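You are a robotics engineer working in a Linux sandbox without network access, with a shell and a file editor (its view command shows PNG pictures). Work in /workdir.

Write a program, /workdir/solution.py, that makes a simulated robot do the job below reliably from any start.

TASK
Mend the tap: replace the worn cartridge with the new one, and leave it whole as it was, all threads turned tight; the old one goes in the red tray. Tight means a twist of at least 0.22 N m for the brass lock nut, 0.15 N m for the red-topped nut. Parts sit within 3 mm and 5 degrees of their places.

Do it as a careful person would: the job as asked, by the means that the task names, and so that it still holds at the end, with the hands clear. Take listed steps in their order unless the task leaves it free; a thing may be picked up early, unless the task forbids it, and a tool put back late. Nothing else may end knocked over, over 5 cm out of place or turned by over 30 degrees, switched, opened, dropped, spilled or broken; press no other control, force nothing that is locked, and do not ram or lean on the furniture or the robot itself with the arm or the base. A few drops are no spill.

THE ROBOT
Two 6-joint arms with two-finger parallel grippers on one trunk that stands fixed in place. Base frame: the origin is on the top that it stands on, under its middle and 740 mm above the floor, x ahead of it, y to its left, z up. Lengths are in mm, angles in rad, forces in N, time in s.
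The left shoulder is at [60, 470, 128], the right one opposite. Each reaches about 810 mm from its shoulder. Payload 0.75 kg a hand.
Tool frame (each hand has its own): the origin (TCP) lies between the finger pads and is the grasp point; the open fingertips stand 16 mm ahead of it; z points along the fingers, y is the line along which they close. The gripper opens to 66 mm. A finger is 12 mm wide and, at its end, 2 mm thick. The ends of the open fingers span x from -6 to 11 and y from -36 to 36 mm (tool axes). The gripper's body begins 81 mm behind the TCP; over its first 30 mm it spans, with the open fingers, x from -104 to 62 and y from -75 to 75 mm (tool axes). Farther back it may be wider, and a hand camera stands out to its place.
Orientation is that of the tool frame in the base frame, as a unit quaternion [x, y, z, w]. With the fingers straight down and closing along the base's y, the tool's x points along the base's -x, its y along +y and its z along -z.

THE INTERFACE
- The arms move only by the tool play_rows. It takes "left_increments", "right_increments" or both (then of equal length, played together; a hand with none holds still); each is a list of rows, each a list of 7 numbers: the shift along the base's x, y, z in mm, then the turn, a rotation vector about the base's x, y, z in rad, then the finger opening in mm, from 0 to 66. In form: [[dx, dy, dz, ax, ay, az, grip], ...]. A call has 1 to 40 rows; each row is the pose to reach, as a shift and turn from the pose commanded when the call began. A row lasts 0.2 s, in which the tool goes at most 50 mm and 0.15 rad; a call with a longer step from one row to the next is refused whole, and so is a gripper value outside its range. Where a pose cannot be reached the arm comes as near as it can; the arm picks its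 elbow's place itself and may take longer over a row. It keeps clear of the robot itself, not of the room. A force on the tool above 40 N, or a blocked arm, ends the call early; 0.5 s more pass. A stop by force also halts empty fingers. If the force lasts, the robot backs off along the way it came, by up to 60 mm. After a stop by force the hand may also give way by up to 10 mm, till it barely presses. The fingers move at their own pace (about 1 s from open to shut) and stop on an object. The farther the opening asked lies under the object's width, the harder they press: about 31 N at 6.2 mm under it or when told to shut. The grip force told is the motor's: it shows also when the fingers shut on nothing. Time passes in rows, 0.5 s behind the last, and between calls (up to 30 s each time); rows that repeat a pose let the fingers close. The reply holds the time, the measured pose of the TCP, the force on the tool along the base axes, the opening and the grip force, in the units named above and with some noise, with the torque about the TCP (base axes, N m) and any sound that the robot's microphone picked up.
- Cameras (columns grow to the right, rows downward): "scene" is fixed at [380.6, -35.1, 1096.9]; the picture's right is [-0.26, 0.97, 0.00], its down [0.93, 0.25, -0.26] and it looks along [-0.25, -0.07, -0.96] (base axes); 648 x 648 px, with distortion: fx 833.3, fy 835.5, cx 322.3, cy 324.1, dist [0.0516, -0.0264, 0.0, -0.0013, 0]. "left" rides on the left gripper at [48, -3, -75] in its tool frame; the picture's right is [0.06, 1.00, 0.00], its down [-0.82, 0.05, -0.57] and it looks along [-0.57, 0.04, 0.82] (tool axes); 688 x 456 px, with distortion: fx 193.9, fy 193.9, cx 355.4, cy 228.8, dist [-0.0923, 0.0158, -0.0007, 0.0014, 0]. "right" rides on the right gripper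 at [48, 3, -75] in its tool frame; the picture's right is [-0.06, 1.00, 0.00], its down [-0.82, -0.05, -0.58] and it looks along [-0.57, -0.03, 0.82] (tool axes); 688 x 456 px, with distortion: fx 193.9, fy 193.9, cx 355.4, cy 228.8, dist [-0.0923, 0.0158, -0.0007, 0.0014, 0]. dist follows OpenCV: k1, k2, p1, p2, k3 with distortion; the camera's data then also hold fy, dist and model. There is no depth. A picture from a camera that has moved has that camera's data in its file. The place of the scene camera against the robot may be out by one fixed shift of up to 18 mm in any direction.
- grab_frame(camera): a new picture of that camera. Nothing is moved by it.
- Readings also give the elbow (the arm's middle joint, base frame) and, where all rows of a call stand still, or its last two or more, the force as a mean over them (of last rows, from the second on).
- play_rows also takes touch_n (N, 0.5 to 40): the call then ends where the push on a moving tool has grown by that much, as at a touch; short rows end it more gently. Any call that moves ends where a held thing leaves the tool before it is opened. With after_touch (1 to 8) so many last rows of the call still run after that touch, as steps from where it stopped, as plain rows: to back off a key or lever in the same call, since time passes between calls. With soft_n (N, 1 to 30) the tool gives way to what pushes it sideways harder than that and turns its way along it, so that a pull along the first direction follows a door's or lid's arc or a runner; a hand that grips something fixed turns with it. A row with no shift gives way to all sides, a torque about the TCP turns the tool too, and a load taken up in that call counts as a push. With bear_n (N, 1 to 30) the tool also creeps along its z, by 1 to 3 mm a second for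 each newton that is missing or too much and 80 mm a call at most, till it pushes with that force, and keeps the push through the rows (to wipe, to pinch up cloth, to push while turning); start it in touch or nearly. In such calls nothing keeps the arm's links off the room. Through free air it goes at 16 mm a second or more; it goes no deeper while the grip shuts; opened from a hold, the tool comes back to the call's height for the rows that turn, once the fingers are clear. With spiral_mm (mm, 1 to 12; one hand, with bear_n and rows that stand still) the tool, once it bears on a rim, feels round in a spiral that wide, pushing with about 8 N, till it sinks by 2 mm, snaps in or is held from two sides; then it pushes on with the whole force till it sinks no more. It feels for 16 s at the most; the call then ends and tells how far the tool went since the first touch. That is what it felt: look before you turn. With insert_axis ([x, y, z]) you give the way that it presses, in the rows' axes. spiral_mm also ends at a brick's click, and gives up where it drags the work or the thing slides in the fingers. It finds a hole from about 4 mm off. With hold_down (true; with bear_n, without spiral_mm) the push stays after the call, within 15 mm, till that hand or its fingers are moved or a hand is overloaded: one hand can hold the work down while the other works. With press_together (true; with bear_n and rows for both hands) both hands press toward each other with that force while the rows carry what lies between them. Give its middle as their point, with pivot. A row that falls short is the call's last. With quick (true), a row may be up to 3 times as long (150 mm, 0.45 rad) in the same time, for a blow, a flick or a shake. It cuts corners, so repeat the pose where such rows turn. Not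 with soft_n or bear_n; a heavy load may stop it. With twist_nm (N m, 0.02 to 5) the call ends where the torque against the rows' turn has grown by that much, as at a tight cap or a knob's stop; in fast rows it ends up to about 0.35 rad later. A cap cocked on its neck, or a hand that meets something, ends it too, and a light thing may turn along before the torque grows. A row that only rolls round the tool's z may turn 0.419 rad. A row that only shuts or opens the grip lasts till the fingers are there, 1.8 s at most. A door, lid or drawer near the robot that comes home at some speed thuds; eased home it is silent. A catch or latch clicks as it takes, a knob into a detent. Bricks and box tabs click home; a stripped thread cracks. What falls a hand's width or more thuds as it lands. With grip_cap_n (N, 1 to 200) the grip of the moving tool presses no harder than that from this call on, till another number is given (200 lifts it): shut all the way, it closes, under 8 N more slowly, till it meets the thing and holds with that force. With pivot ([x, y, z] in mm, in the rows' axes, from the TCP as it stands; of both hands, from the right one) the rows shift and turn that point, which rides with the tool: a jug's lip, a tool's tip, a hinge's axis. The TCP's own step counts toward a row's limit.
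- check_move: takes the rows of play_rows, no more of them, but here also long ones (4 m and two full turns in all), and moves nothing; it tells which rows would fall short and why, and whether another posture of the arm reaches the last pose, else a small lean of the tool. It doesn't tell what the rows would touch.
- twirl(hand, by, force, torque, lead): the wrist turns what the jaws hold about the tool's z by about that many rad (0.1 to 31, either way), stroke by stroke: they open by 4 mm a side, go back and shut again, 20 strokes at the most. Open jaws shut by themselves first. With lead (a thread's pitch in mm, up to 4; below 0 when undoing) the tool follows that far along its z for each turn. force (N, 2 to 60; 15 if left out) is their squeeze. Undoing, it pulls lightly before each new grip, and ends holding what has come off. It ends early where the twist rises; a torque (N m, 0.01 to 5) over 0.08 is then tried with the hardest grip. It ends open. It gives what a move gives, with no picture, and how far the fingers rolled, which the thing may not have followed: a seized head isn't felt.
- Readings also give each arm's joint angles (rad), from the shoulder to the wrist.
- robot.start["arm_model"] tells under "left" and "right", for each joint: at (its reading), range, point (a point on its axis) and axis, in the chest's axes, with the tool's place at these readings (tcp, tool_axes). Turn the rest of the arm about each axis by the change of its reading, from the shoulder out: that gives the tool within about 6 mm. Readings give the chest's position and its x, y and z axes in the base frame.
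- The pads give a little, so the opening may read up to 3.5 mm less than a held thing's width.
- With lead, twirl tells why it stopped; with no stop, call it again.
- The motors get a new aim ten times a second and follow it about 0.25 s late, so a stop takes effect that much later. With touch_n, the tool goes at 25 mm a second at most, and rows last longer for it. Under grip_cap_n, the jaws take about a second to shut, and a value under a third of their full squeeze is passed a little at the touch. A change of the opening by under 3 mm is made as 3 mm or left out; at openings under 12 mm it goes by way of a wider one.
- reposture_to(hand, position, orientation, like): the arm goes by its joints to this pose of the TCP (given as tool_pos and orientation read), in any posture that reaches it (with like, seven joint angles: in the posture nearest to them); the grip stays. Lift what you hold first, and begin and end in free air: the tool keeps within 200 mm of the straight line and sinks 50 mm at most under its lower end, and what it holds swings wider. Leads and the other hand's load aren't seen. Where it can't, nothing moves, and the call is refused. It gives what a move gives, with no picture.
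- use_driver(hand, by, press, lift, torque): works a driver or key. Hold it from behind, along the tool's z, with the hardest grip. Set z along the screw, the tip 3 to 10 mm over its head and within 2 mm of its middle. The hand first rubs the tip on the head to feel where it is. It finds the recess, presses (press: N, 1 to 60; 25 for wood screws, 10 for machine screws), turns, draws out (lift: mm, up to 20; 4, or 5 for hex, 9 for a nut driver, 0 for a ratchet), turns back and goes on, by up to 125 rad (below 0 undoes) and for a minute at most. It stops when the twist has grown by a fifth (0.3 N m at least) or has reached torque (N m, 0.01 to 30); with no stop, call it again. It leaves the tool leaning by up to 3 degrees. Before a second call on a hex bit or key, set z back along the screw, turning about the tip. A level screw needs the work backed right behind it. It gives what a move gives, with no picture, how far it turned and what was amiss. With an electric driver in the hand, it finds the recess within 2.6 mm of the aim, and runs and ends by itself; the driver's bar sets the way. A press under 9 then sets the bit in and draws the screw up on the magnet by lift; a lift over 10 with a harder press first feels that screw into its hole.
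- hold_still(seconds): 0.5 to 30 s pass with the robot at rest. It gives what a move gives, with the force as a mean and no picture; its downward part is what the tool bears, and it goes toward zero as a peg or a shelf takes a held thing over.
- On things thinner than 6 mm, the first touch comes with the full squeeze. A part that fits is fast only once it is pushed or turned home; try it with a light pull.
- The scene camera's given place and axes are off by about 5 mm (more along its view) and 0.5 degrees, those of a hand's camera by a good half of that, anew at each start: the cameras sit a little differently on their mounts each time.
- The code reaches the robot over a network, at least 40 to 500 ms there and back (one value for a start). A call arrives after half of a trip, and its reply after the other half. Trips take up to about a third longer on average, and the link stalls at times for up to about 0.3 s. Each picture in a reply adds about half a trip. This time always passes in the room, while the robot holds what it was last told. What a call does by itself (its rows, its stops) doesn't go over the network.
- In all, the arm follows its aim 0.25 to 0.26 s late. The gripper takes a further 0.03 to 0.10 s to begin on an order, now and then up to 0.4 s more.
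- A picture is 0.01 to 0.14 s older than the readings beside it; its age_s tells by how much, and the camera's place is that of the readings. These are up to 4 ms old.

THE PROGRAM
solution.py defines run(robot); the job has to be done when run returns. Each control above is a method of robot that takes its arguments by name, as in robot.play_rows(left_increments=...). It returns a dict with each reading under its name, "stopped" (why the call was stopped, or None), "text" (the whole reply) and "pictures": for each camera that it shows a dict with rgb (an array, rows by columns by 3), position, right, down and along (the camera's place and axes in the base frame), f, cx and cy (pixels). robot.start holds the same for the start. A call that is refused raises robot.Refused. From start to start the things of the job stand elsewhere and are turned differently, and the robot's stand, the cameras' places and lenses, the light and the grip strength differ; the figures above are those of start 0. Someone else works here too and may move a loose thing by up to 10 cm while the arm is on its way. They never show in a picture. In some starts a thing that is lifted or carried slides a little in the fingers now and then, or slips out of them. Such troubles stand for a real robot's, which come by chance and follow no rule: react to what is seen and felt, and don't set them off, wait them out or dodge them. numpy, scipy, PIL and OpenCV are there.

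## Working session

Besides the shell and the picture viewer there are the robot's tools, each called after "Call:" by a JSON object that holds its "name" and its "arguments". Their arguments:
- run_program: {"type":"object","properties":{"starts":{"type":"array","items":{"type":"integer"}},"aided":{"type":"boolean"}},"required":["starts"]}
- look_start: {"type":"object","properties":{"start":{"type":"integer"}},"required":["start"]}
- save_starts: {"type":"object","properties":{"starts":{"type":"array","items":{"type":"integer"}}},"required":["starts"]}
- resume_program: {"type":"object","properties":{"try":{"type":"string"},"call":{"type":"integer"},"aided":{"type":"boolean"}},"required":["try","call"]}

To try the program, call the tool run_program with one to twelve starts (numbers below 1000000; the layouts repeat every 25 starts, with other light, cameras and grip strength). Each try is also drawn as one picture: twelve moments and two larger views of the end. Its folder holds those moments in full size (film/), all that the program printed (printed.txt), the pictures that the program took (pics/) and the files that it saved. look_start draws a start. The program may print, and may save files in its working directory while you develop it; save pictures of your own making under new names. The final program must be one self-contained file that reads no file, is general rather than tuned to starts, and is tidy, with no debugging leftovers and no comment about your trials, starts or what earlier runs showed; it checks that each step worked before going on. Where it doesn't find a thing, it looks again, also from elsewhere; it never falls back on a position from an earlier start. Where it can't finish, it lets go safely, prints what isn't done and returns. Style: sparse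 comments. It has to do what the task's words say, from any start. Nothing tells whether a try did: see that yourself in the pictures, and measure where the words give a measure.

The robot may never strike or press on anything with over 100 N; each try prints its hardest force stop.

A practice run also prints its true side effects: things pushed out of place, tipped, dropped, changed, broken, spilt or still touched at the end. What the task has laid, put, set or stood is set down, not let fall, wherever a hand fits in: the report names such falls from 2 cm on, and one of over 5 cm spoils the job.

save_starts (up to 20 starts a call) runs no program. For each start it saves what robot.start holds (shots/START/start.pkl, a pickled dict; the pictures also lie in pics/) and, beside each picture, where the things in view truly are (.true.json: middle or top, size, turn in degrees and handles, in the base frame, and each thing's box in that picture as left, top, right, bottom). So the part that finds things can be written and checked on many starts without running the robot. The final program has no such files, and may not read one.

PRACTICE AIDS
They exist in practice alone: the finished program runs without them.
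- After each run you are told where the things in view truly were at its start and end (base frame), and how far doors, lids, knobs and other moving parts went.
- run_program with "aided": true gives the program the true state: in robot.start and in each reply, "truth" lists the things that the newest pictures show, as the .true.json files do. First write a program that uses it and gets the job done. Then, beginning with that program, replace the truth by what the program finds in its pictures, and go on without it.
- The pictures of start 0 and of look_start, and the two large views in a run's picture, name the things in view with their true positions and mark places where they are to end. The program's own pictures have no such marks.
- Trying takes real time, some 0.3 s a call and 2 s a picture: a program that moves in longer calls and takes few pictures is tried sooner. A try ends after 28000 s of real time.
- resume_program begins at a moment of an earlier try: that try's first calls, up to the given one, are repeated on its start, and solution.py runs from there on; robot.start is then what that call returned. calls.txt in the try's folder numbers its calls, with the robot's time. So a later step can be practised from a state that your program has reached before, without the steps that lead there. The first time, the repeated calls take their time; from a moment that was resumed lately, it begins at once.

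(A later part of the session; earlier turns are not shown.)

```bash
cd /workdir && cat dev/p0_const.py dev/p1_kin.py dev/p2_cam.py
```

```text
"""Replaces the tap's cartridge: strips the tap, swaps the cartridge and builds the tap up again."""
import cv2
import numpy as np
from scipy import ndimage as ndi
from scipy.optimize import least_squares
from scipy.spatial.transform import Rotation as Rot

SIDE = {'right': 1.0, 'left': -1.0}
UP = np.array([0.0, 0.0, 1.0])
TOOL_LENGTH = 199.7
WRIST_REACH = 592.0
STIFFNESS = np.array([70.0, 160.0, 165.0, 80.0, 75.0, 21.0])
LAG = np.array([[-0.39, -1.85, -1.55, -0.09, -0.12, -0.13], [0.39, 1.1, 1.2, 0.09, 0.12, 0.13]]) / STIFFNESS

TABLE = np.array([114.0, 134.0, 156.0])
PLATE = (49.5, 64.5, 13.5)
RED_RIM = (11.75, 165.3)
STEM_TOP = 164.0
CELL = 5.0


class Trouble(Exception):
    """A step failed and the job cannot go on."""


class Lost(Trouble):
    """A part is not where it was thought to be."""


class Slipped(Lost):
    """A held part has left its place between the fingers."""


def rz(a):
    c, s = np.cos(a), np.sin(a)
    return np.array([[c, -s, 0], [s, c, 0], [0, 0, 1.0]])


def ry(a):
    c, s = np.cos(a), np.sin(a)
    return np.array([[c, 0, s], [0, 1.0, 0], [-s, 0, c]])


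def rotm(w):
    return Rot.from_rotvec(w).as_matrix()


def rotv(R):
    return Rot.from_matrix(R).as_rotvec()


def down(yaw):
    return rz(yaw) @ ry(np.pi)


def heading(R):
    return np.arctan2(-R[0, 1], R[1, 1])


def wrap(a, period=2 * np.pi):
    return (a + period / 2) % period - period / 2


def shoulder(hand):
    return np.array([60.0, -470.0 * SIDE[hand], 128.0])


def chain(hand, q):
    s = SIDE[hand]
    R1 = rz(s * q[0])
    R3 = R1 @ ry(q[1] + q[2])
    R4 = R3 @ rz(s * q[3])
    R5 = R4 @ ry(q[4])
    S = shoulder(hand)
    E = S + R1 @ ry(q[1]) @ [59.55, 0, 300.0]
    W = E + 300.0 * R3[:, 2]
    axes = np.array([s * UP, R1[:, 1], R1[:, 1], s * R3[:, 2], R4[:, 1], s * R5[:, 2]])
    return W + TOOL_LENGTH * R5[:, 2], R5 @ rz(s * q[5]), axes, np.array([S, S, E, W, W, W])


def fk(hand, q):
    return chain(hand, q)[:2]


def jacobian(hand, q):
    p, _, axes, points = chain(hand, q)
    return np.vstack([np.cross(axes, p - points).T, axes.T])


def ik(hand, p, R, roll=None):
    """Elbow-up joint angles for a tool pose, or None; the wrist roll is the one nearest to `roll`."""
    s = SIDE[hand]
    w = p - TOOL_LENGTH * R[:, 2] - shoulder(hand)
    upper, fore, d = np.hypot(59.55, 300.0), 300.0, np.linalg.norm(w)
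    if not 60 < d < upper + fore:
        return None
    waist = np.arctan2(w[1], w[0])
    line = np.arctan2(np.hypot(w[0], w[1]), w[2])
    q1 = line - np.arccos((upper ** 2 + d * d - fore ** 2) / (2 * upper * d)) - np.arctan2(59.55, 300.0)
    q12 = line + np.arccos((fore ** 2 + d * d - upper ** 2) / (2 * fore * d))
    roll = s * (waist - heading(R)) if roll is None else roll
    M = (rz(waist) @ ry(q12)).T @ R
    a, c = np.arctan2(M[1, 2], M[0, 2]), np.arctan2(M[2, 1], -M[2, 0])
    return np.array([s * waist, q1, q12 - q1, s * a, np.arccos(np.clip(M[2, 2], -1, 1)), roll + wrap(s * c - roll)])


class View:
    """One picture with its lens and the camera pose that goes with it."""

    def __init__(self, pic):
        self.develop(np.asarray(pic['rgb']).astype(np.float32))
        u, _, vt = np.linalg.svd(np.array([pic['right'], pic['down'], pic['along']], float).T)
        self.pose = np.array(pic['position'], float), u @ vt
        self.f = np.array([pic['f'], pic.get('fy', pic['f'])], float)
        self.c = np.array([pic['cx'], pic['cy']], float)
        self.dist = np.array(pic.get('dist', np.zeros(5)), float)

    def develop(self, rgb):
        """Takes out the camera's brightness and colour cast, with the blue table top as the reference."""
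        some = rgb[::4, ::4].reshape(-1, 3)
        some = some[(abs(blueness(some) - 0.17) < 0.11) & (some[:, 1] > 80)]
        self.rgb = rgb * (TABLE / np.median(some, 0)).astype(np.float32) if len(some) > 200 else rgb
        self.tint = cv2.GaussianBlur(self.rgb @ np.float32([[0.2, 0.9, 0], [0.2, -0.9, 1], [0.2, 0, -1]]), (0, 0), 0.5)
        r, g, b = np.moveaxis(cv2.GaussianBlur(self.rgb, (0, 0), 0.7) + 1, -1, 0)
        red = (r > 1.75 * g) & (r > 1.6 * b) & (r > 50)
        table = (abs(np.log(r / g) + 0.16) < 0.09) & (abs(np.log(b / g) - 0.15) < 0.08) & (g > 55)
        self.colours = {
            'red': red,
            'brass': (b < 0.8 * g) & (r > 0.95 * g) & (r > 40) & ~red,
            'blue': (r < 0.55 * b) & (g < 0.72 * b) & (b > 55),
            'white': (abs(np.log(r / b)) < 0.17) & (g > 140),
            'table': table,
            'thing': ~table & (g > 75),
            'other': ~table,
            'ground': table | red}

    def project(self, P, pose=None):
        p, R = pose or self.pose
        X = (np.asarray(P, float) - p) @ R
        n = np.clip(X[..., :2] / np.maximum(X[..., 2:], 1e-3), -3, 3)
        x, y = n[..., 0], n[..., 1]
        k1, k2, p1, p2, k3 = self.dist
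        r2 = np.minimum(x * x + y * y, 1.5 * ((self.c / self.f) ** 2).sum())
        g = 1 + r2 * (k1 + r2 * (k2 + r2 * k3))
        bent = [x * g + 2 * p1 * x * y + p2 * (r2 + 2 * x * x), y * g + p1 * (r2 + 2 * y * y) + 2 * p2 * x * y]
        return np.stack(bent, -1) * self.f + self.c

    def inside(self, uv, margin=0):
        rows, cols = self.rgb.shape[:2]
        return (uv[..., 0] >= margin) & (uv[..., 0] < cols - margin) & (uv[..., 1] >= margin) & (uv[..., 1] < rows - margin)

    def sample(self, uv, img=None):
        img = self.rgb if img is None else img
        if img.ndim == 3:
            return np.stack([self.sample(uv, img[..., k]) for k in range(3)], -1)
        return ndi.map_coordinates(img, [uv[..., 1], uv[..., 0]], order=1, mode='nearest')

    def shows(self, colour, P):
        """Which of these points look that colour."""
        uv = np.rint(self.project(P)).astype(int)
        inside = self.inside(uv)
        return inside & self.colours[colour][uv[..., 1] * inside, uv[..., 0] * inside]
```

```bash
cd /workdir && cat dev/p4_arm.py dev/p5_parts.py
```

```text
def sag(q):
    """How far gravity pulls the joints past their command."""
    forearm = np.sin(q[1] + q[2])
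    return np.array([0, 0.009 * forearm + 0.012 * np.sin(q[1] + 0.2), 0.011 * forearm, 0, 0, 0])


class Arm:
    """One arm, worked in the tap's frame (origin on the table under its axis).

    cal holds the tap's place and turn, the joints' reading errors and the camera's mounting error.
    """

    JOINTS = [0, 1, 3, 4, 5, 6]
    SPREAD = np.r_[30, 30, 8, 0.1, 0.005, [0.035] * 5, 3, 3, 3, [0.005] * 3]

    def __init__(self, robot, hand):
        self.robot, self.hand = robot, hand
        self.limits = np.array(robot.start['arm_model'][hand]['range'])[self.JOINTS].T
        self.expect(np.zeros(3), 0.0)
        self.read(robot.start)
        self.aim = self.felt_aim()
        self.grip = 66.0
        self.holds, self.gap = None, 0.0
        self.trim = 1.0
        s = SIDE[hand]
        self.mount = np.array([47.6, 2.9 * s, -75.1]), Rot.from_matrix(
            [[-0.06 * s, -0.8168, -0.5738], [0.9982, -0.0493 * s, -0.0343 * s], [0, -0.5749, 0.8182]]).as_matrix()

    def expect(self, place, turn):
        """Begins a calibration from a guess of the tap's place and turn in the base frame."""
        self.prior = np.r_[place, turn, np.zeros(12)]
        self.cal = self.prior.copy()
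        self.sightings = []

    def joints_at(self, p, R, guess):
        q = ik(self.hand, p, R, guess[5])
        return guess if q is None or abs(q - guess).max() > 0.1 else q

    def read(self, reply):
        h = self.hand
        told = np.array(reply[h + '_joint angles'])[self.JOINTS]
        self.q = self.joints_at(np.array(reply[h + '_tool_pos']), Rot.from_quat(reply[h + '_orientation']).as_matrix(), told)
        self.opening = reply[h + '_opening']
        self.force = np.array(reply.get(h + '_mean force', reply[h + '_ft_force']))
        self.torque = np.array(reply[h + '_ft_torque'])
        self.reply = reply

    def tool(self, q=None, cal=None):
        cal = self.cal if cal is None else cal
        p, R = fk(self.hand, (self.q if q is None else q) + cal[4:10])
        back = rz(-cal[3])
        return back @ (p - cal[:3]), back @ R

    def place(self):
        return self.tool()[0]

    def ahead(self):
        """The yaw at which the hand faces the way the robot does."""
        return -self.cal[3]

    def yaw(self, R=None):
        R = self.tool()[1] if R is None else R
        return self.ahead() + wrap(heading(R) - self.ahead())

    def eye(self, cal=None):
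        cal = self.cal if cal is None else cal
        return self.mount[0] + cal[10:13], rotm(cal[13:]) @ self.mount[1]

    def camera(self, q, cal=None):
        (p, R), (e, E) = self.tool(q, cal), self.eye(cal)
        return p + R @ e, R @ E

    def from_base(self, p):
        return (np.asarray(p, float) - self.cal[:3]) @ rz(self.cal[3])

    def to_base(self, p):
        return rz(self.cal[3]) @ p + self.cal[:3]

    def solve(self, p, R):
        q = ik(self.hand, self.to_base(p), rz(self.cal[3]) @ R)
        return None if q is None else q - self.cal[4:10]

    def can_take(self, p, R):
        q = self.solve(p, R)
        return q is not None and bool(np.all((q > self.limits[0] + 0.12) & (q < self.limits[1] - 0.12)))

    def ceiling(self, p):
        """The greatest height that the downward hand reaches over p."""
        out, foot = self.from_base(shoulder(self.hand)), p[:2]
        spare = WRIST_REACH ** 2 - ((foot - out[:2]) ** 2).sum()
        return out[2] - TOOL_LENGTH + np.sqrt(max(spare, 0))

    def within_reach(self, p):
        """p, or the nearest place at its height that the downward hand reaches."""
        out = self.from_base(shoulder(self.hand))
        most = np.sqrt((WRIST_REACH - 1) ** 2 - (p[2] + TOOL_LENGTH - out[2]) ** 2)
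        away = (p - out)[:2]
        return np.r_[out[:2] + away * min(1, most / np.linalg.norm(away)), p[2]]

    def felt_aim(self):
        """The joints' command as the motors' effort shows it."""
        _, _, axes, points = chain(self.hand, self.q)
        effort = np.r_[np.cross(axes[:3], points[3] - points[:3]) @ self.force / 1000, axes[3:] @ self.torque]
        return self.q - sag(self.q) - effort / STIFFNESS

    def led(self, path):
        """Commands for a path of joint angles, each ahead by the lag that friction will cause."""
        lead = np.clip(self.aim + sag(self.q) - self.q, *LAG)
        last, aims = self.q.copy(), []
        for q in path:
            moves = abs(q - last) > 4e-4
            lead = np.where(moves, np.where(q > last, LAG[1], LAG[0]), lead)
            last = np.where(moves, q, last)
            aims.append(q - sag(q) + lead)
        return aims

    def send(self, aims, grip=None, rest=2, free=False, **options):
        """Plays joint commands. In free air the motors' effort corrects the running account of the command."""
        self.grip = self.grip if grip is None else grip
        p0, R0 = fk(self.hand, self.aim)
        poses = [fk(self.hand, aim) for aim in aims + aims[-1:] * rest]
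        rows = [[float(v) for v in (*(p - p0), *rotv(R @ R0.T), self.grip)] for p, R in poses]
        self.read(self.robot.play_rows(**{self.hand + '_increments': rows}, **options))
        trust = 1.0 if self.reply['stopped'] else 0.5 * free
        self.aim = aims[-1] + trust * (self.felt_aim() - aims[-1])
        if self.holds and self.opening < self.gap - 4:
            slipped, self.holds = self.holds, None
            raise Slipped('the %s slipped in the fingers' % slipped.name)
        return self.reply['stopped']

    def play(self, path, grip=None, rest=2, **options):
        return self.send(self.led(path), grip, rest, **options)

    def fingers(self, grip):
        self.send([self.aim], grip, rest=1)

    def slack(self):
        """Takes the load off the joints where they stand."""
        self.send([self.q - sag(self.q) + LAG.mean(0)], rest=1)

    def release(self, grip):
        self.slack()
        self.holds = None
        self.fingers(grip)

    def roll(self, by, **options):
        """Turns the hand about its axis, anticlockwise as seen from above."""
        by *= -SIDE[self.hand]
        n = int(np.ceil(abs(by) / 0.38))
        start = np.r_[self.aim[:5], self.q[5] + LAG[int(by > 0), 5]]
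        return self.send([start + np.r_[0, 0, 0, 0, 0, by * (k + 1) / n] for k in range(n)], rest=1, **options)

    def bear(self, q, force):
        """Presses straight down with this force from the posture q."""
        effort = -force * jacobian(self.hand, q)[2] / 1000
        aim = q - sag(q) + effort / STIFFNESS + np.where(abs(effort) > 0.3, np.where(effort > 0, LAG[1], LAG[0]), 0)
        self.send([(self.aim + aim) / 2, aim])

    def line(self, p, R, speed, ease=True):
        p0, R0 = self.tool()
        swing = self.yaw(R) - self.yaw()
        lean = rotv(R @ (rz(swing) @ R0).T)
        n = max(np.linalg.norm(p - p0) / (0.2 * speed), (abs(swing) + np.linalg.norm(lean)) / 0.125) * (1.5 if ease else 1)
        t = np.linspace(0, 1, int(n) + 2)[1:]
        path = [self.solve(p0 + (p - p0) * s, rotm(lean * s) @ rz(swing * s) @ R0) for s in (t * t * (3 - 2 * t) if ease else t)]
        if any(q is None for q in path):
            raise Trouble('a pose is out of reach of the %s arm' % self.hand)
        return path

    def move(self, p, R=None, speed=170.0, grip=None, tol=None, free=True):
        """Straight move; with tol, nudges until the tool is that near."""
        p, R = np.asarray(p, float), self.tool()[1] if R is None else R
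        path = self.line(p, R, speed)
        for k in range(0, len(path), 36):
            if self.play(path[k:k + 36], grip, free=free):
                raise Trouble('the %s arm was stopped: %s' % (self.hand, self.reply['stopped']))
        if tol:
            self.settle(p, R, tol)

    def settle(self, p, R, tol):
        goal = self.solve(p, R)
        for _ in range(3):
            now, Rn = self.tool()
            if np.linalg.norm((now - p) * [1, 1, 0.7]) < tol and np.linalg.norm(rotv(Rn @ R.T)) < 0.015 * tol:
                break
            self.play([self.q + (goal - self.q) * 0.5, goal], free=True)

    def lower(self, p, R, step, steer=True):
        """Goes down to p in steps; False if something holds the tool back. Steering trims the hand's drift to the shoulder."""
        top = self.place()[2]
        out = (p - self.from_base(shoulder(self.hand)))[:2]
        out /= np.linalg.norm(out)
        for z in np.linspace(top, p[2], int(np.ceil(max(top - p[2] - 1, 0) / step)) + 1)[1:]:
            self.play(self.line(np.r_[p[:2] + self.trim * out, z], R, 30, ease=False), rest=1)
            lag = self.place()[2] - z
            if self.reply['stopped'] or lag > 6 or lag > 3 and self.force[2] > 6.5:
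                return False
            self.trim = np.clip(self.trim + 0.35 * steer * (p - self.place())[:2] @ out, -2.5, 3.5)
        return True

    def look(self):
        view = View(self.robot.grab_frame(camera=self.hand)['pictures'][self.hand])
        R = view.pose[1] @ self.mount[1].T
        view.q = self.joints_at(view.pose[0] - R @ self.mount[0], R, self.q)
        view.opening = self.opening
        view.pose = self.camera(view.q)
        return view

    def misfit(self, cal):
        out = [(cal - self.prior) / self.SPREAD]
        for view, of_fingers, P, uv, n in self.sightings:
            pose = self.eye(cal) if of_fingers else self.camera(view.q, cal)
            out.append(((view.project(P, pose) - uv) * n).sum(1) / (0.6 if of_fingers else 0.4))
        return np.concatenate(out)

    def refit(self):
        self.cal = least_squares(self.misfit, self.cal, loss='soft_l1', x_scale=self.SPREAD, max_nfev=15).x

    def sight_fingers(self, view):
        """Adds the fingertips in a picture to the calibration."""
        P, T, finger = finger_outline(view.opening)
        uv = view.project(P, self.eye())
        t = view.project(P + 0.05 * T, self.eye()) - uv
        n = np.c_[-t[:, 1], t[:, 0]] * finger[:, None]
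        n /= np.linalg.norm(n, axis=1)[:, None]
        dark = -view.rgb.mean(2)
        for s in (1, -1):
            uv[finger == s] += best_shift(view, uv[finger == s], n[finger == s], 22, dark)
        found, uv = find_edges(view, uv, n, 3, finger_step)
        self.sightings.append((view, True, P[found], uv[found], n[found]))
        self.refit()

    def sight_tap(self, view):
        """Adds the plate's outline and the red nut's rim in a picture to the calibration; False if they don't fit."""
        outlines = [(plate_outline(), plate_step, view.rgb[..., 0]), (ring(*RED_RIM), red_step, view.rgb[..., 0] - view.rgb[..., 1])]
        known, before = len(self.sightings), self.cal
        for search, reach in ((25, 6), (6, 4), (0, 2)):
            del self.sightings[known:]
            for (P, out), step, signal in outlines:
                uv, n = normals(view, self.camera(view.q), P, out)
                if search:
                    uv += best_shift(view, uv, n, search, signal)
                found, uv = find_edges(view, uv, n, reach, step)
                self.sightings.append((view, False, P[found], uv[found], n[found]))
            self.refit()
        view.pose = self.camera(view.q)
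        if sum((abs(((view.project(P) - uv) * n).sum(1)) < 0.7).sum() for _, _, P, uv, n in self.sightings[known:]) > 35:
            return True
        del self.sightings[known:]
        self.cal = before
        return False


class Thread:
    """run: the turn from the first bite to the seat; stiffness: N m a rad once seated; tight and aim: twists."""

    def __init__(self, run, rise, stiffness, tight, aim):
        self.run, self.rise, self.stiffness, self.tight, self.aim = run, rise, stiffness, tight, aim


class Part:
    """A part of the tap, and where it was last seen or left.

    seat is the height of its foot on the tap and entry that at which it begins to engage;
    hang is the TCP's height over its foot in a grip, and width the fingers' gap on it.
    """

    def __init__(self, name, shape, marks, radius, seat, entry, hang, width, thread=None, period=None):
        self.name, self.shape, self.marks, self.radius = name, shape, marks, radius
        self.seat, self.entry, self.hang, self.width, self.thread, self.period = seat, entry, hang, width, thread, period
        self.opening = min(width + 16, 66)
        self.clear = STEM_TOP if seat + shape.height != STEM_TOP else entry
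        self.turns = np.arange(-4, 4) * period / 8 if period else (0.0,)
        self.at, self.turn = seat * UP, 0.0
        self.axis, self.home_turn = np.zeros(3), None
        self.on_tap = True
        self.held = None

    def hanging(self):
        return -self.held[0][2]

    def column(self):
        return [*self.at[:2], self.radius, self.at[2] + self.shape.height]


def tap_parts():
    """The red nut, handle, dome, lock nut, worn cartridge and new cartridge."""
    def band(radius, z):
        return ring(radius, z, 12)[0]

    stem = ('brass', np.array([[0, 0, z] for z in (42, 46, 56, 68, 80.0)]))
    cartridge = Shape([(0, 0), (15.75, 0), (15.9, 29.5), (10.65, 29.51), (10.65, 38.5), (6.65, 38.51), (6.65, 48.7),
                       (3.78, 48.71), (3.78, 88), (0, 88)])
    handle = Shape([(0, 0), (15.3, 0), (17.6, 23.2), (14.2, 28), (4.35, 28), (4.35, 20)], (2, 3, 4),
                   (17, [(4, 17.5), (4.001, 21.5), (5.8, 25.2), (5.8, 27.9), (4, 28.8), (0, 29.1)]))
    return (
        Part('red-topped nut', Shape([(0, 0), (12, 0), (12, 12.9), (8, 15.5), (0, 16.5)], (2,)),
             [('red', band(8, 14.5))], 12, 152, STEM_TOP, 20.8, 23.5, Thread(18.9, 2.4, 0.74, 0.15, 0.22)),
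        Part('cross handle', handle, [('other', band(10, 28)), ('brass', ring(25, 18, 4)[0])],
             29, 124, STEM_TOP, 27.5, 33.1, period=np.pi / 2),
        Part('dome cover', Shape([(0, 0), (28, 0), (28.2, 18), (26.5, 36.7), (23.3, 39.2), (12.25, 41.8), (12.25, 30)], (3, 5)),
             [('brass', np.vstack([band(23, 38), band(24, 8)])), ('other', band(25, 36))], 28, 79, 111, 29.4, 56),
        Part('lock nut', Shape([(0, 0), (23.5, 0), (23.5, 28.9), (11.95, 28.9), (11.95, 20)], (2, 3)),
             [('brass', band(20, 29))], 23.5, 81, 93, 28, 46.5, Thread(19.1, 4.4, 2.6, 0.22, 0.36)),
        Part('worn cartridge', cartridge, [('brass', band(11, 20)), stem], 16, 76, 92, 39, 30.5),
        Part('new cartridge', cartridge, [('blue', band(11, 15)), stem], 16, 76, 92, 39, 30.5))


def clearance(p, yaw, opening, columns, load=None):
    """The least gap between the downward hand at p and upright columns (x, y, radius, top)."""
    half = opening / 2
    boxes = [[-12, 12, half + 12, -20], [-15, 15, half + 23, -2], [-18, 18, half + 35, 18], [-24, 24, 76, 40],
             [-65, -40, 12, 65], [-32, 32, 76, 72], [0, 115, 27, 81]]
    if load:
        boxes.append([-load.radius, load.radius, load.radius, -load.hanging()])
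    back, front, side, bottom = np.array(boxes, float).T[:, :, None]
    x, y = ((columns[:, :2] - p[:2]) @ rz(yaw)[:2, :2]).T
    beside = np.hypot(np.maximum(0, np.maximum(back - x, x - front)), np.maximum(0, abs(y) - side)) - columns[:, 2]
    return np.maximum(beside, p[2] + bottom - columns[:, 3]).min()
```

```bash
cd /workdir && cat dev/p6_bench.py dev/p7_job.py
```

```text
class Bench:
    """What is known of the table top, and how the hands get about on it."""

    def __init__(self, robot):
        self.robot = robot
        self.arms = [Arm(robot, hand) for hand in SIDE]
        self.main, self.busy = self.arms[0], None
        self.parts = tap_parts()
        self.red, self.handle, self.dome, self.lock, self.worn, self.new = self.parts
        self.new.on_tap, self.new.at = False, None
        self.tray = None
        self.cells = lattice(np.zeros(3), 480, CELL)
        self.bare = np.zeros(self.cells.shape[:2], bool)

    def columns(self, arm, but=None):
        """Everything that stands on the table, as (x, y, radius, top)."""
        robot = [(0, 0, 50, 45), (0, 0, 42, 110)] + [(-0.27 * rise, 0, 20, 160 + rise) for rise in range(0, 300, 50)]
        robot += [(*shoulder(hand)[:2], *size) for hand in SIDE for size in ((115, 25), (80, 230))]
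        out = [[*np.mean([a.from_base((x, y, 0))[:2] for a in self.arms], 0), radius, top] for x, y, radius, top in robot]
        out += [[0, 0, 22, 92], [0, 76, 14, 6], [0, -76, 14, 6]] + [[x, 0, 12, 62] for x in range(30, 120, 17)]
        out += [[x, y, 36, 14] for x, y, _ in corners(22, 37, 0)]
        out += [part.column() for part in self.parts if part.at is not None and part is not but and part is not arm.holds]
        return np.array(out + ([] if self.tray is None else [[*self.tray[:2], 90, 30]]), float)

    def yaws(self, arm, p, opening, options=None, but=None):
        """Yaws for the hand at p and its clearance at each, -inf out of reach; things right under it don't count."""
        columns = self.columns(arm, but)
        columns = columns[np.linalg.norm(columns[:, :2] - p[:2], axis=1) > 35]
        options = arm.ahead() + np.arange(-21, 22) / 10 if options is None else np.asarray(options)
        able = [abs(yaw - arm.ahead()) < 2.15 and arm.can_take(p, down(yaw)) for yaw in options]
        return options, np.where(able, [clearance(p, yaw, opening, columns) for yaw in options], -np.inf)

    def best_yaw(self, arm, p, opening, wish=None, options=None, but=None):
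        options, gaps = self.yaws(arm, p, opening, options, but)
        if gaps.max() == -np.inf:
            raise Trouble('a place is out of reach of the %s arm' % arm.hand)
        return options[np.argmax(np.minimum(gaps, 22) - 5 * abs(options - (arm.ahead() if wish is None else wish)))]

    def arc(self, arm, p, opening):
        """The range of yaw through which the hand can turn at p."""
        options, gaps = self.yaws(arm, p, opening)
        for room in (18, 14, 10, 7):
            runs, _ = ndi.label(gaps >= min(room, gaps.max() - 10))
            free = options[runs == np.bincount(runs)[1:].argmax() + 1]
            if np.ptp(free) > 1.45:
                break
        middle = np.clip(arm.ahead(), min(free[0] + 1.6, free.mean()), max(free[-1] - 1.6, free.mean()))
        return max(free[0], middle - 1.6), min(free[-1], middle + 1.6)

    def travel(self, arm, p, yaw, grip=None):
        """Up, across by a clear way and down to p."""
        if self.busy not in (None, arm):
            self.park(self.busy)
        self.busy = arm
        start, first, columns = arm.place(), arm.yaw(), self.columns(arm)
        low = max(start[2], p[2], 102 + (arm.holds.hanging() if arm.holds else 20))
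        home = arm.from_base(shoulder(arm.hand)) - (start + p) / 2
        detours = [0 * UP, rz(arm.ahead()) @ [90, 0, 0], home * [90, 90, 0] / np.linalg.norm(home)]
        best = -np.inf, None
        for detour in detours:
            for level in np.arange(low, max(low + 1, 250), 15):
                way = [start, (start + p) / 2 + detour, p] if detour.any() else [start, p]
                way = np.array([[*w[:2], min(level, arm.ceiling(w))] for w in way])
                along = np.linspace(0, len(way) - 1, 25)
                path = np.array([np.interp(along, range(len(way)), c) for c in way.T]).T
                gap = min(clearance(w, a, 66, columns, arm.holds) for w, a in zip(path, np.linspace(first, yaw, 25)))
                if min(gap, 9) > best[0] + 0.5:
                    best = min(gap, 9), way
        way = best[1]
        if way[0][2] > start[2] + 2:
            arm.move(way[0], down(first))
        for w, a in zip(way[1:], np.linspace(first, yaw, len(way))[1:]):
            arm.move(w, down(a), grip=grip)
        if way[-1][2] > p[2] + 2:
            arm.move(p, down(yaw))

    def park(self, arm):
        self.busy = None
        self.travel(arm, arm.from_base(shoulder(arm.hand) + [240, 30 * SIDE[arm.hand], 130]), arm.ahead())
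        self.busy = None

    def look_from(self, arm, p, yaw, grip=None):
        p = arm.within_reach(p)
        self.travel(arm, p, self.best_yaw(arm, p, 66, yaw), grip)
        return arm.look()

    def find_tap(self):
        """A rough place and turn of the tap in the base frame, with the arms out of the way."""
        for arm in self.arms:
            arm.move(shoulder(arm.hand) + [240, 30 * SIDE[arm.hand], 170], down(0))
        middle = np.array([100.0, 0, 0])
        found = spot_tap(View(self.robot.grab_frame(camera='scene')['pictures']['scene']), middle, 400, [RED_MARK])
        for arm, x, y in [(arm, x, y) for arm in self.arms for x, y in ((150, 60), (150, 200), (280, 120))]:
            if not found:
                arm.move([x, -y * SIDE[arm.hand], 290], down(0))
                found = spot_tap(arm.look(), middle, 400)
                arm.move(shoulder(arm.hand) + [240, 30 * SIDE[arm.hand], 170], down(0))
        if not found:
            raise Trouble('the tap was not found')
        return found

    def calibrate(self, arm):
        """Measures the arm against the tap from several sides; returns the pictures."""
        side, views = SIDE[arm.hand], []

        def vantage(forward, outward, z, yaw):
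            p = rz(arm.ahead()) @ [forward, -side * outward, z]
            return self.look_from(arm, p, arm.ahead() + side * yaw, 66)

        for pose in ((40, 60, 270, 0), (40, 30, 250, 0.5), (80, 110, 260, 0), (20, 0, 240, 0)):
            view = vantage(*pose)
            found = spot_tap(view, np.zeros(3), 140)
            if found:
                arm.expect(arm.to_base(found[0]) * [1, 1, 0], wrap(arm.cal[3] + found[1]))
                arm.sight_fingers(view)
                if arm.sight_tap(view):
                    views.append(view)
                    break
        else:
            raise Trouble('the %s hand did not find the tap' % arm.hand)
        poses = [(-10, 180, 230, 0.2), (130, 160, 220, 0), (70, 0, 230, 0), (0, 0, 212, 1.4), (0, 0, 202, -0.9)]
        for pose in poses if arm.ceiling(np.zeros(3)) > 210 else poses[:-1]:
            views.append(vantage(*pose))
            arm.sight_fingers(views[-1])
            arm.sight_tap(views[-1])
        if len(arm.sightings) < len(views) + 2 * 3:
            raise Trouble('the %s hand saw too little of the tap' % arm.hand)
        for view in views:
            view.pose = arm.camera(view.q)
        return views

    def survey(self):
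        place, turn = self.find_tap()
        for arm in self.arms:
            arm.expect(place, turn)
        views = [view for arm in sorted(self.arms, key=lambda arm: arm.ceiling(np.zeros(3))) for view in self.calibrate(arm)]
        for view in views:
            self.bare |= view.shows('table', self.cells)
        self.see_tray(views)
        self.see(views, self.new)
        if self.tray is None:
            self.search(self.see_tray, 'red tray')
        self.main = max(self.arms, key=lambda arm: (
            min(arm.ceiling(np.zeros(3)), 250), np.linalg.norm(arm.from_base(shoulder(arm.hand)) - self.tray)))

    def see_tray(self, views):
        found = [widest(ndi.binary_fill_holes(view.shows('red', self.cells + 15 * UP)), self.cells) for view in views]
        found = [(middle, radius) for middle, radius in found if 45 < radius < 110]
        if found:
            self.tray = max(found, key=lambda f: -abs(f[1] - 75))[0] + 4 * UP
        return bool(found)

    def see(self, views, part, middle=np.zeros(3), half=450):
        """Looks for a part that stands on the table round middle, and notes where it is."""
        marks = part.marks + [('table' if part is self.red else 'ground', ring(part.radius + 9, 0, 12)[0])]
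        others = np.array([other.at for other in self.parts if other is not part and other.at is not None] + [0 * UP])
        best = 0.42
        for view in views:
            for p, turn, like in guesses(view, marks, lattice(middle, half, 1.5 if half < 50 else 4), part.turns):
                spread = [4, 4, 0.3, 1e-3, 1e-3, 0.15 if part.period else 1e-3]
                p, R, share = fit_shape(view, part.shape, p, rz(turn), spread, (7, 5, 3, 1.5))
                if share * like ** 0.5 > best and np.linalg.norm((others - p)[:, :2], axis=1).min() > 25:
                    best, part.at, part.on_tap = share * like ** 0.5, p, False
                    part.turn += wrap(heading(R) - part.turn, part.period) if part.period else 0
        return best > 0.42

    def see_on_tap(self, view, part, highest):
        """Looks for a part on the tap's axis, from its seat up to this height, and notes where it is."""
        spread = [1.2, 1.2, 2, 1e-3, 1e-3, 0.1 if part.period else 1e-3]
        fits = [fit_shape(view, part.shape, part.axis + z * UP, rz(turn), spread)
                for z in np.arange(part.seat, highest + 1, 4) for turn in part.turns]
        likes = [likeness(view, part.marks, p[None], R)[0] for p, R, _ in fits]
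        p, R, share = fits[np.argmax([fit[2] * like ** 0.5 for fit, like in zip(fits, likes)])]
        log('   on tap', part.name, p.round(1), 'yaw %.2f share %.2f like %.2f' % (heading(R), share, max(likes)))
        if share > 0.5 and max(likes) > 0.4:
            part.at, part.turn, part.on_tap = p, heading(R), True
            return True
        return False

    def search(self, spot, name):
        """Looks round with both hands until spot finds the thing in a picture."""
        for arm in sorted(self.arms, key=lambda arm: arm is not self.busy):
            side = SIDE[arm.hand]
            for x, y, yaw in ((170, 170, 0), (60, 190, 0.4), (260, 60, 0), (250, 280, 0), (-20, 260, 0), (200, 0, 1.2)):
                p = arm.from_base([x, -side * y, 220])
                if spot([self.look_from(arm, p, arm.ahead() + side * yaw, None if arm.holds else 66)]):
                    return
            if arm.holds:
                break
        raise Trouble('the %s was not found' % name)

    def free_spot(self, part, arms):
        """Bare table near the tap that all these arms reach, with room for the hand.

        The strip that both arms reach is spared for passing parts from one to the other.
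        """
        room = ndi.distance_transform_edt(self.bare)[::2, ::2].ravel() * CELL
        cells = self.cells[::2, ::2].reshape(-1, 3)
        columns = self.columns(arms[0], part)
        gap = (np.linalg.norm(cells[:, None, :2] - columns[:, :2], axis=2) - columns[:, 2]).min(1)
        far = {arm: np.linalg.norm((cells - arm.from_base(shoulder(arm.hand)))[:, :2], axis=1) for arm in self.arms}
        cost = np.linalg.norm(cells, axis=1) + 4 * np.maximum(70 - room, 0) + 4 * np.maximum(70 - gap, 0)
        cost += 2 * sum(np.clip(610 - far[arm], 0, 60) for arm in self.arms if arm not in arms)
        reached = np.all([(far[arm] > 220) & (far[arm] < 545) for arm in arms], 0)
        for margin in (18, 8):
            fit = np.flatnonzero(reached & (np.minimum(room + 6, gap) > part.radius + margin))
            for k in fit[np.argsort(cost[fit])][:150]:
                if all(self.yaws(arm, cells[k] + part.hang * UP, part.opening, but=part)[1].max() > margin for arm in arms):
                    return cells[k]
        raise Trouble('no room on the table for the %s' % part.name)


class Job(Bench):
    """The handling of the parts. A held part's pose is kept in the frame of the hand at yaw 0."""

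    def grip(self, arm, part):
        arm.fingers(0)
        if abs(arm.opening - part.width) > 4:
            raise Lost('the fingers did not close on the %s' % part.name)
        arm.holds, arm.gap = part, arm.opening
        hang = arm.place()[2] - part.at[2]
        part.held = -hang * UP, rz(part.turn - arm.yaw())

    def see_in_hand(self, arm, view, part):
        """Measures how the part sits between the fingers."""
        pose, (e, E) = view.pose, arm.eye()
        view.pose = down(0) @ e, down(0) @ E
        spread, best = [3, 1, 2, 2e-3, 2e-3, 0.05 if part.period else 1e-3], 0.45
        foot, R = part.held
        for shift in [(0, 0, 0)] + [(x, 0, z) for z in (-5, 0, -10) for x in (0, 5, -5)]:
            p, Q, share = fit_shape(view, part.shape, foot + shift, R, spread, (6, 4, 2.5, 1.5))
            if share > best:
                best, part.held = share, (p, Q)
            if best > 0.6:
                break
        view.pose = pose

    def holding_at(self, part, foot, yaw):
        """The tool's place that has the held part's foot at this point."""
        return foot - rz(yaw) @ part.held[0]

    def grip_yaws(self, part):
        return part.turn + part.period * (np.arange(-4, 4) + 0.5) if part.period else None

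    def pick(self, arm, part):
        """Takes a part from the table."""
        def aim():
            p = part.at + part.hang * UP
            wish = arm.ahead() + (part.turn - part.home_turn if part in (self.handle, self.dome) else 0)
            return p, self.best_yaw(arm, p, part.opening, wish, self.grip_yaws(part), part)

        for _ in range(3):
            p, yaw = aim()
            self.travel(arm, np.r_[p[:2], 122], yaw, part.opening)
            view = [arm.look()]
            if not (self.see(view, part, part.at, 20) or self.see(view, part, part.at, 150)):
                raise Lost('the %s is not where it was' % part.name)
            if np.linalg.norm((part.at - p)[:2]) < 12:
                break
            if arm.ceiling(part.at) < 130:
                return False
        p, yaw = aim()
        arm.move(np.r_[p[:2], max(part.shape.height + 24, p[2] + 16)], down(yaw), tol=1.2)
        if not arm.lower(p, down(yaw), 18):
            raise Lost('the fingers met something over the %s' % part.name)
        self.grip(arm, part)
        return True

    def take_off(self, arm, part):
        """Takes a part off the tap and lifts it clear."""
        z = part.at[2] + part.hang
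        self.travel(arm, min(z + 25, 192) * UP, self.best_yaw(arm, z * UP, part.opening), part.opening)
        if not self.see_on_tap(arm.look(), part, part.at[2]):
            raise Lost('the %s was not seen on the tap' % part.name)
        if part.home_turn is None:
            part.axis, part.home_turn = np.r_[np.clip(part.at[:2], -2.5, 2.5), 0], part.turn
        part.at = part.axis + (z - part.hang) * UP
        yaw = self.best_yaw(arm, z * UP, part.opening, options=self.grip_yaws(part))
        arm.move(part.axis + arm.place()[2] * UP, down(yaw), tol=1.2)
        if not arm.lower(part.axis + z * UP, down(yaw), 9):
            raise Lost('the fingers met something over the %s' % part.name)
        self.grip(arm, part)
        if part.thread:
            self.unscrew(arm, part)
        elif not self.comes_loose(arm, part):
            raise Lost('the %s did not come loose' % part.name)
        arm.move(part.axis + (part.clear + part.hang + 12) * UP, down(arm.yaw()), 60, free=False)
        part.on_tap, part.at = False, None

    def comes_loose(self, arm, part):
        start, R = arm.tool()
        for rise in (8,) if part.thread else (8, 16):
            arm.play(arm.line(start + rise * UP, R, 25))
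            risen = arm.place()[2] - start[2]
            if risen > rise - 3.5 or risen > rise / 2 and arm.force[2] > -8:
                return True
        return False

    def regrip(self, arm, part, yaw):
        """Lets go of a nut on its thread and takes it again at another yaw."""
        arm.release(part.opening - 2)
        arm.roll(yaw - arm.yaw(), free=True)
        arm.settle(part.axis + (part.seat + part.hang + 0.5) * UP, down(yaw), 1.3)
        self.grip(arm, part)

    def unscrew(self, arm, part):
        low, high = self.arc(arm, arm.place(), part.opening)
        turned = 0.0
        for _ in range(80):
            before = arm.yaw()
            arm.roll(max(high - before, 0.05))
            turned += arm.yaw() - before
            if turned > part.thread.run + 2:
                hang = arm.place()[2] - part.seat - part.thread.rise
                if self.comes_loose(arm, part):
                    part.held = -hang * UP, np.eye(3)
                    return
            if turned > 2.5 * part.thread.run:
                break
            self.regrip(arm, part, low)
        raise Trouble('the %s does not come off its thread' % part.name)

    def screw_on(self, arm, part):
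        """Runs a nut down in long strokes, then draws it tight in short steps.

        The twist is the wrist's torque less that of free running. A hand that strays has begun to slip round the nut.
        """
        thread = part.thread
        low, high = self.arc(arm, arm.place(), part.opening)
        turned, idle, twists, strayed = 0.0, [0.15], [0.0, 0.0], False
        arm.bear(arm.q, 4)
        for _ in range(150):
            if strayed or arm.yaw() - low < 0.1:
                self.regrip(arm, part, high)
                arm.bear(arm.q, 3)
            before = arm.yaw()
            if turned < thread.run - 1.2 and twists[-1] < 0.12:
                arm.roll(-min(before - low, thread.run - 1 - turned), twist_nm=0.25)
            else:
                step = np.clip((thread.aim + 0.04 - twists[-1]) / thread.stiffness, 0.04, 0.2)
                arm.send([arm.aim + np.r_[0, 0, 0, 0, 0, SIDE[arm.hand] * step]], rest=1)
            turned += before - arm.yaw()
            twists.append(arm.torque[2] - np.median(idle))
            if twists[-1] < 0.08:
                idle.append(arm.torque[2])
            strayed = np.linalg.norm((arm.place() - part.axis)[:2]) > 3.2
            second, first = sorted(twists)[-2:]
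            tight = (first + second) / 2 > thread.tight + 0.04
            if second >= thread.aim or tight and strayed or turned > 1.6 * thread.run or sum(np.array(twists) > thread.tight) > 8:
                break
        arm.release(part.opening)
        log('   tight', part.name, 'turned %.2f idle %.2f' % (turned, np.median(idle)), np.round(twists[-9:], 2))
        if not tight or turned < 0.7 * thread.run:
            raise Lost('the %s did not run down and come tight' % part.name)

    def press_home(self, arm, part):
        """Pushes the dome down with the fingertips until it snaps in."""
        top = part.seat + part.shape.height + 19
        arm.move(part.axis + (top + 7) * UP, speed=60)
        arm.fingers(31)
        p, R = part.axis + (top + 7) * UP, down(arm.yaw())
        arm.settle(p, R, 1.0)
        arm.lower(p - 16 * UP, R, 4, False)
        q, snapped = arm.q, False
        for force in (14, 19, 23, 27, 31):
            arm.bear(q, force)
            snapped = 'snap' in arm.reply['text'] or 'click' in arm.reply['text']
            if snapped or arm.reply['stopped']:
                break
        arm.slack()
        return snapped

    def put_on(self, arm, part):
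        """Brings the held part down into its place on the tap."""
        rest = part.seat + (part.thread.rise if part.thread else 0)
        wish = part.home_turn - heading(part.held[1]) if part in (self.handle, self.dome) else arm.ahead()
        options = wish + part.period * np.arange(-4, 5) if part.period else None
        yaw = self.best_yaw(arm, (part.seat + part.hang) * UP, part.opening, wish, options)
        clear = max(part.entry + 24, part.clear + 12)
        self.travel(arm, self.holding_at(part, part.axis + clear * UP, yaw), yaw)
        for offset in ((0, 0), (0, 0), (2, 0), (-2, 0), (0, 2), (0, -2), (3, 3), (-3, -3), (3, -3), (-3, 3)):
            self.see_in_hand(arm, arm.look(), part)
            if part.period:
                yaw += wrap(part.home_turn - heading(part.held[1]) - yaw, part.period)
            p, R = self.holding_at(part, part.axis + np.r_[offset, 0], yaw), down(yaw)
            arm.settle(np.r_[p[:2], arm.place()[2]], R, 2)
            stages = [(part.entry + 20, 14, True), (part.entry + 2, 4.5, True),
                      (max(part.entry - 7, rest + 3), 4.5, False), (rest + 3, 10, False), (rest - 6, 4, False)]
            all(arm.lower(p + z * UP, R, step, steer) for z, step, steer in stages)
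            if arm.place()[2] - p[2] < rest + 3:
                part.on_tap, part.at = True, part.seat * UP
                return
            arm.move(np.r_[p[:2], max(p[2] + part.entry, arm.place()[2]) + 14], R, 40)
        raise Trouble('the %s does not go into its place' % part.name)

    def set_down(self, arm, part, spot, yaw):
        p, R = self.holding_at(part, spot, yaw), down(yaw)
        self.travel(arm, p + 16 * UP, yaw)
        if arm.lower(p - 14 * UP, R, 4):
            raise Lost('the %s met no support' % part.name)
        arm.slack()
        part.at = arm.place() + rz(yaw) @ part.held[0]
        part.turn = yaw + heading(part.held[1])
        arm.release(part.opening)
        arm.move(np.r_[arm.place()[:2], 122], R, 120)
        if not self.see([arm.look()], part, part.at, 20):
            raise Lost('the %s does not stand where it was set down' % part.name)

    def set_aside(self, arm, part, arms):
        """Stands the held part on a patch of table that has just been seen to be bare."""
        for _ in range(5):
            spot = self.free_spot(part, arms)
            yaw = self.best_yaw(arm, spot + part.hang * UP, part.opening)
            view = self.look_from(arm, spot + rz(yaw) @ [35, 0, 175], yaw)
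            self.see_in_hand(arm, view, part)
            patch = np.linalg.norm(self.cells - spot, axis=2) < 29
            if view.shows('table', self.cells[patch]).mean() > 0.93:
                return self.set_down(arm, part, spot, yaw)
            self.bare[patch] = False
            if part is not self.new and not self.new.on_tap:
                self.see([view], self.new, spot, 200)
        raise Trouble('no room on the table for the %s' % part.name)

    def fetch(self, part, arms):
        """Has one of these arms take the part and returns it; else brings the part within their reach."""
        if part.at is None:
            self.search(lambda views: self.see(views, part), part.name)
        order = sorted(self.arms, key=lambda arm: (arm not in arms, arm is not self.main))
        able = [arm for arm in order if arm.ceiling(part.at) > (195 if part.on_tap else 140)]
        if not able:
            raise Trouble('the %s is out of reach' % part.name)
        arm = able[0]
        if part.on_tap:
            self.take_off(arm, part)
        elif not self.pick(arm, part):
            return None
        if arm in arms:
            return arm
        self.set_aside(arm, part, [arm, arms[0]])
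        return None

    def strip(self, part):
        if part.on_tap:
            self.set_aside(self.fetch(part, [self.main]), part, [self.main])
        return True

    def scrap(self, part):
        arms = [arm for arm in self.arms if arm.ceiling(self.tray) > 130]
        if not arms:
            raise Trouble('the tray is out of reach')
        arm = self.fetch(part, arms)
        if not arm:
            return False
        for _ in range(3):
            expected = self.tray
            view = self.look_from(arm, self.tray + rz(arm.ahead()) @ [45, 0, 170], arm.ahead())
            if not self.see_tray([view]):
                self.search(self.see_tray, 'red tray')
            if np.linalg.norm(self.tray - expected) < 25:
                break
        if arm.ceiling(self.tray) < 100:
            self.set_aside(arm, part, self.arms)
            return False
        self.see_in_hand(arm, view, part)
        self.set_down(arm, part, self.tray, self.best_yaw(arm, self.tray + part.hang * UP, part.opening))
        return True

    def fit(self, part):
        arms = [arm for arm in self.arms if arm is self.main or part is self.new and arm.ceiling(np.zeros(3)) > 195]
        arm = self.fetch(part, arms)
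        if not arm:
            return False
        self.put_on(arm, part)
        if part.thread:
            self.screw_on(arm, part)
        else:
            arm.release(part.opening)
        if part is self.dome and not any(self.press_home(arm, part) for _ in range(2)):
            print('the dome cover was pressed down, but no snap was heard')
        arm.move(np.r_[arm.place()[:2], 192], speed=100)
        if not self.see_on_tap(arm.look(), part, part.seat + 4) or part.at[2] > part.seat + 2.4:
            raise Lost('the %s does not sit in its place' % part.name)
        return True

    def rise(self, arm):
        p = arm.place()
        arm.move(np.r_[p[:2], max(p[2], min(195, arm.ceiling(p)))], speed=100)

    def save_caught(self, arm, part):
        """Sets down a cartridge that the fingers have caught again by its neck or stem."""
        arm.slack()
        arm.fingers(0)
        if arm.opening < 4:
            return False
        arm.holds, arm.gap = part, arm.opening
        part.held = -np.interp(arm.opening, [7, 13, 21, 30], [82, 60, 50, 43]) * UP, np.eye(3)
        part.on_tap, part.at = False, None
        self.rise(arm)
        self.set_aside(arm, part, [arm])
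        return True

    def recover(self, part, why):
        """Lets go after a mishap and finds the part again."""
        arm = self.busy
        if isinstance(why, Slipped) and part in (self.worn, self.new) and self.save_caught(arm, part):
            return
        arm.release(part.opening)
        self.rise(arm)
        near = arm.place() * [1, 1, 0]
        part.on_tap, part.at = False, None
        if arm.ceiling(0 * UP) > 195 and self.see_on_tap(self.look_from(arm, 195 * UP, arm.ahead(), 66), part, part.seat + 8):
            return
        if not self.see([self.look_from(arm, near + 200 * UP, arm.ahead(), 66)], part, near, 200):
            self.search(lambda views: self.see(views, part), part.name)

    def carry_out(self, step, part):
        mishap = None
        for _ in range(9):
            try:
                if mishap:
                    self.recover(part, mishap)
                    mishap = None
                if step(part):
                    return
            except Lost as why:
                print(why)
                mishap = why
        raise Trouble('the %s could not be handled' % part.name)

    def steps(self):
        cover = [self.red, self.handle, self.dome, self.lock]
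        return ([(self.strip, part) for part in cover] + [(self.scrap, self.worn)]
                + [(self.fit, part) for part in [self.new] + cover[::-1]])
```

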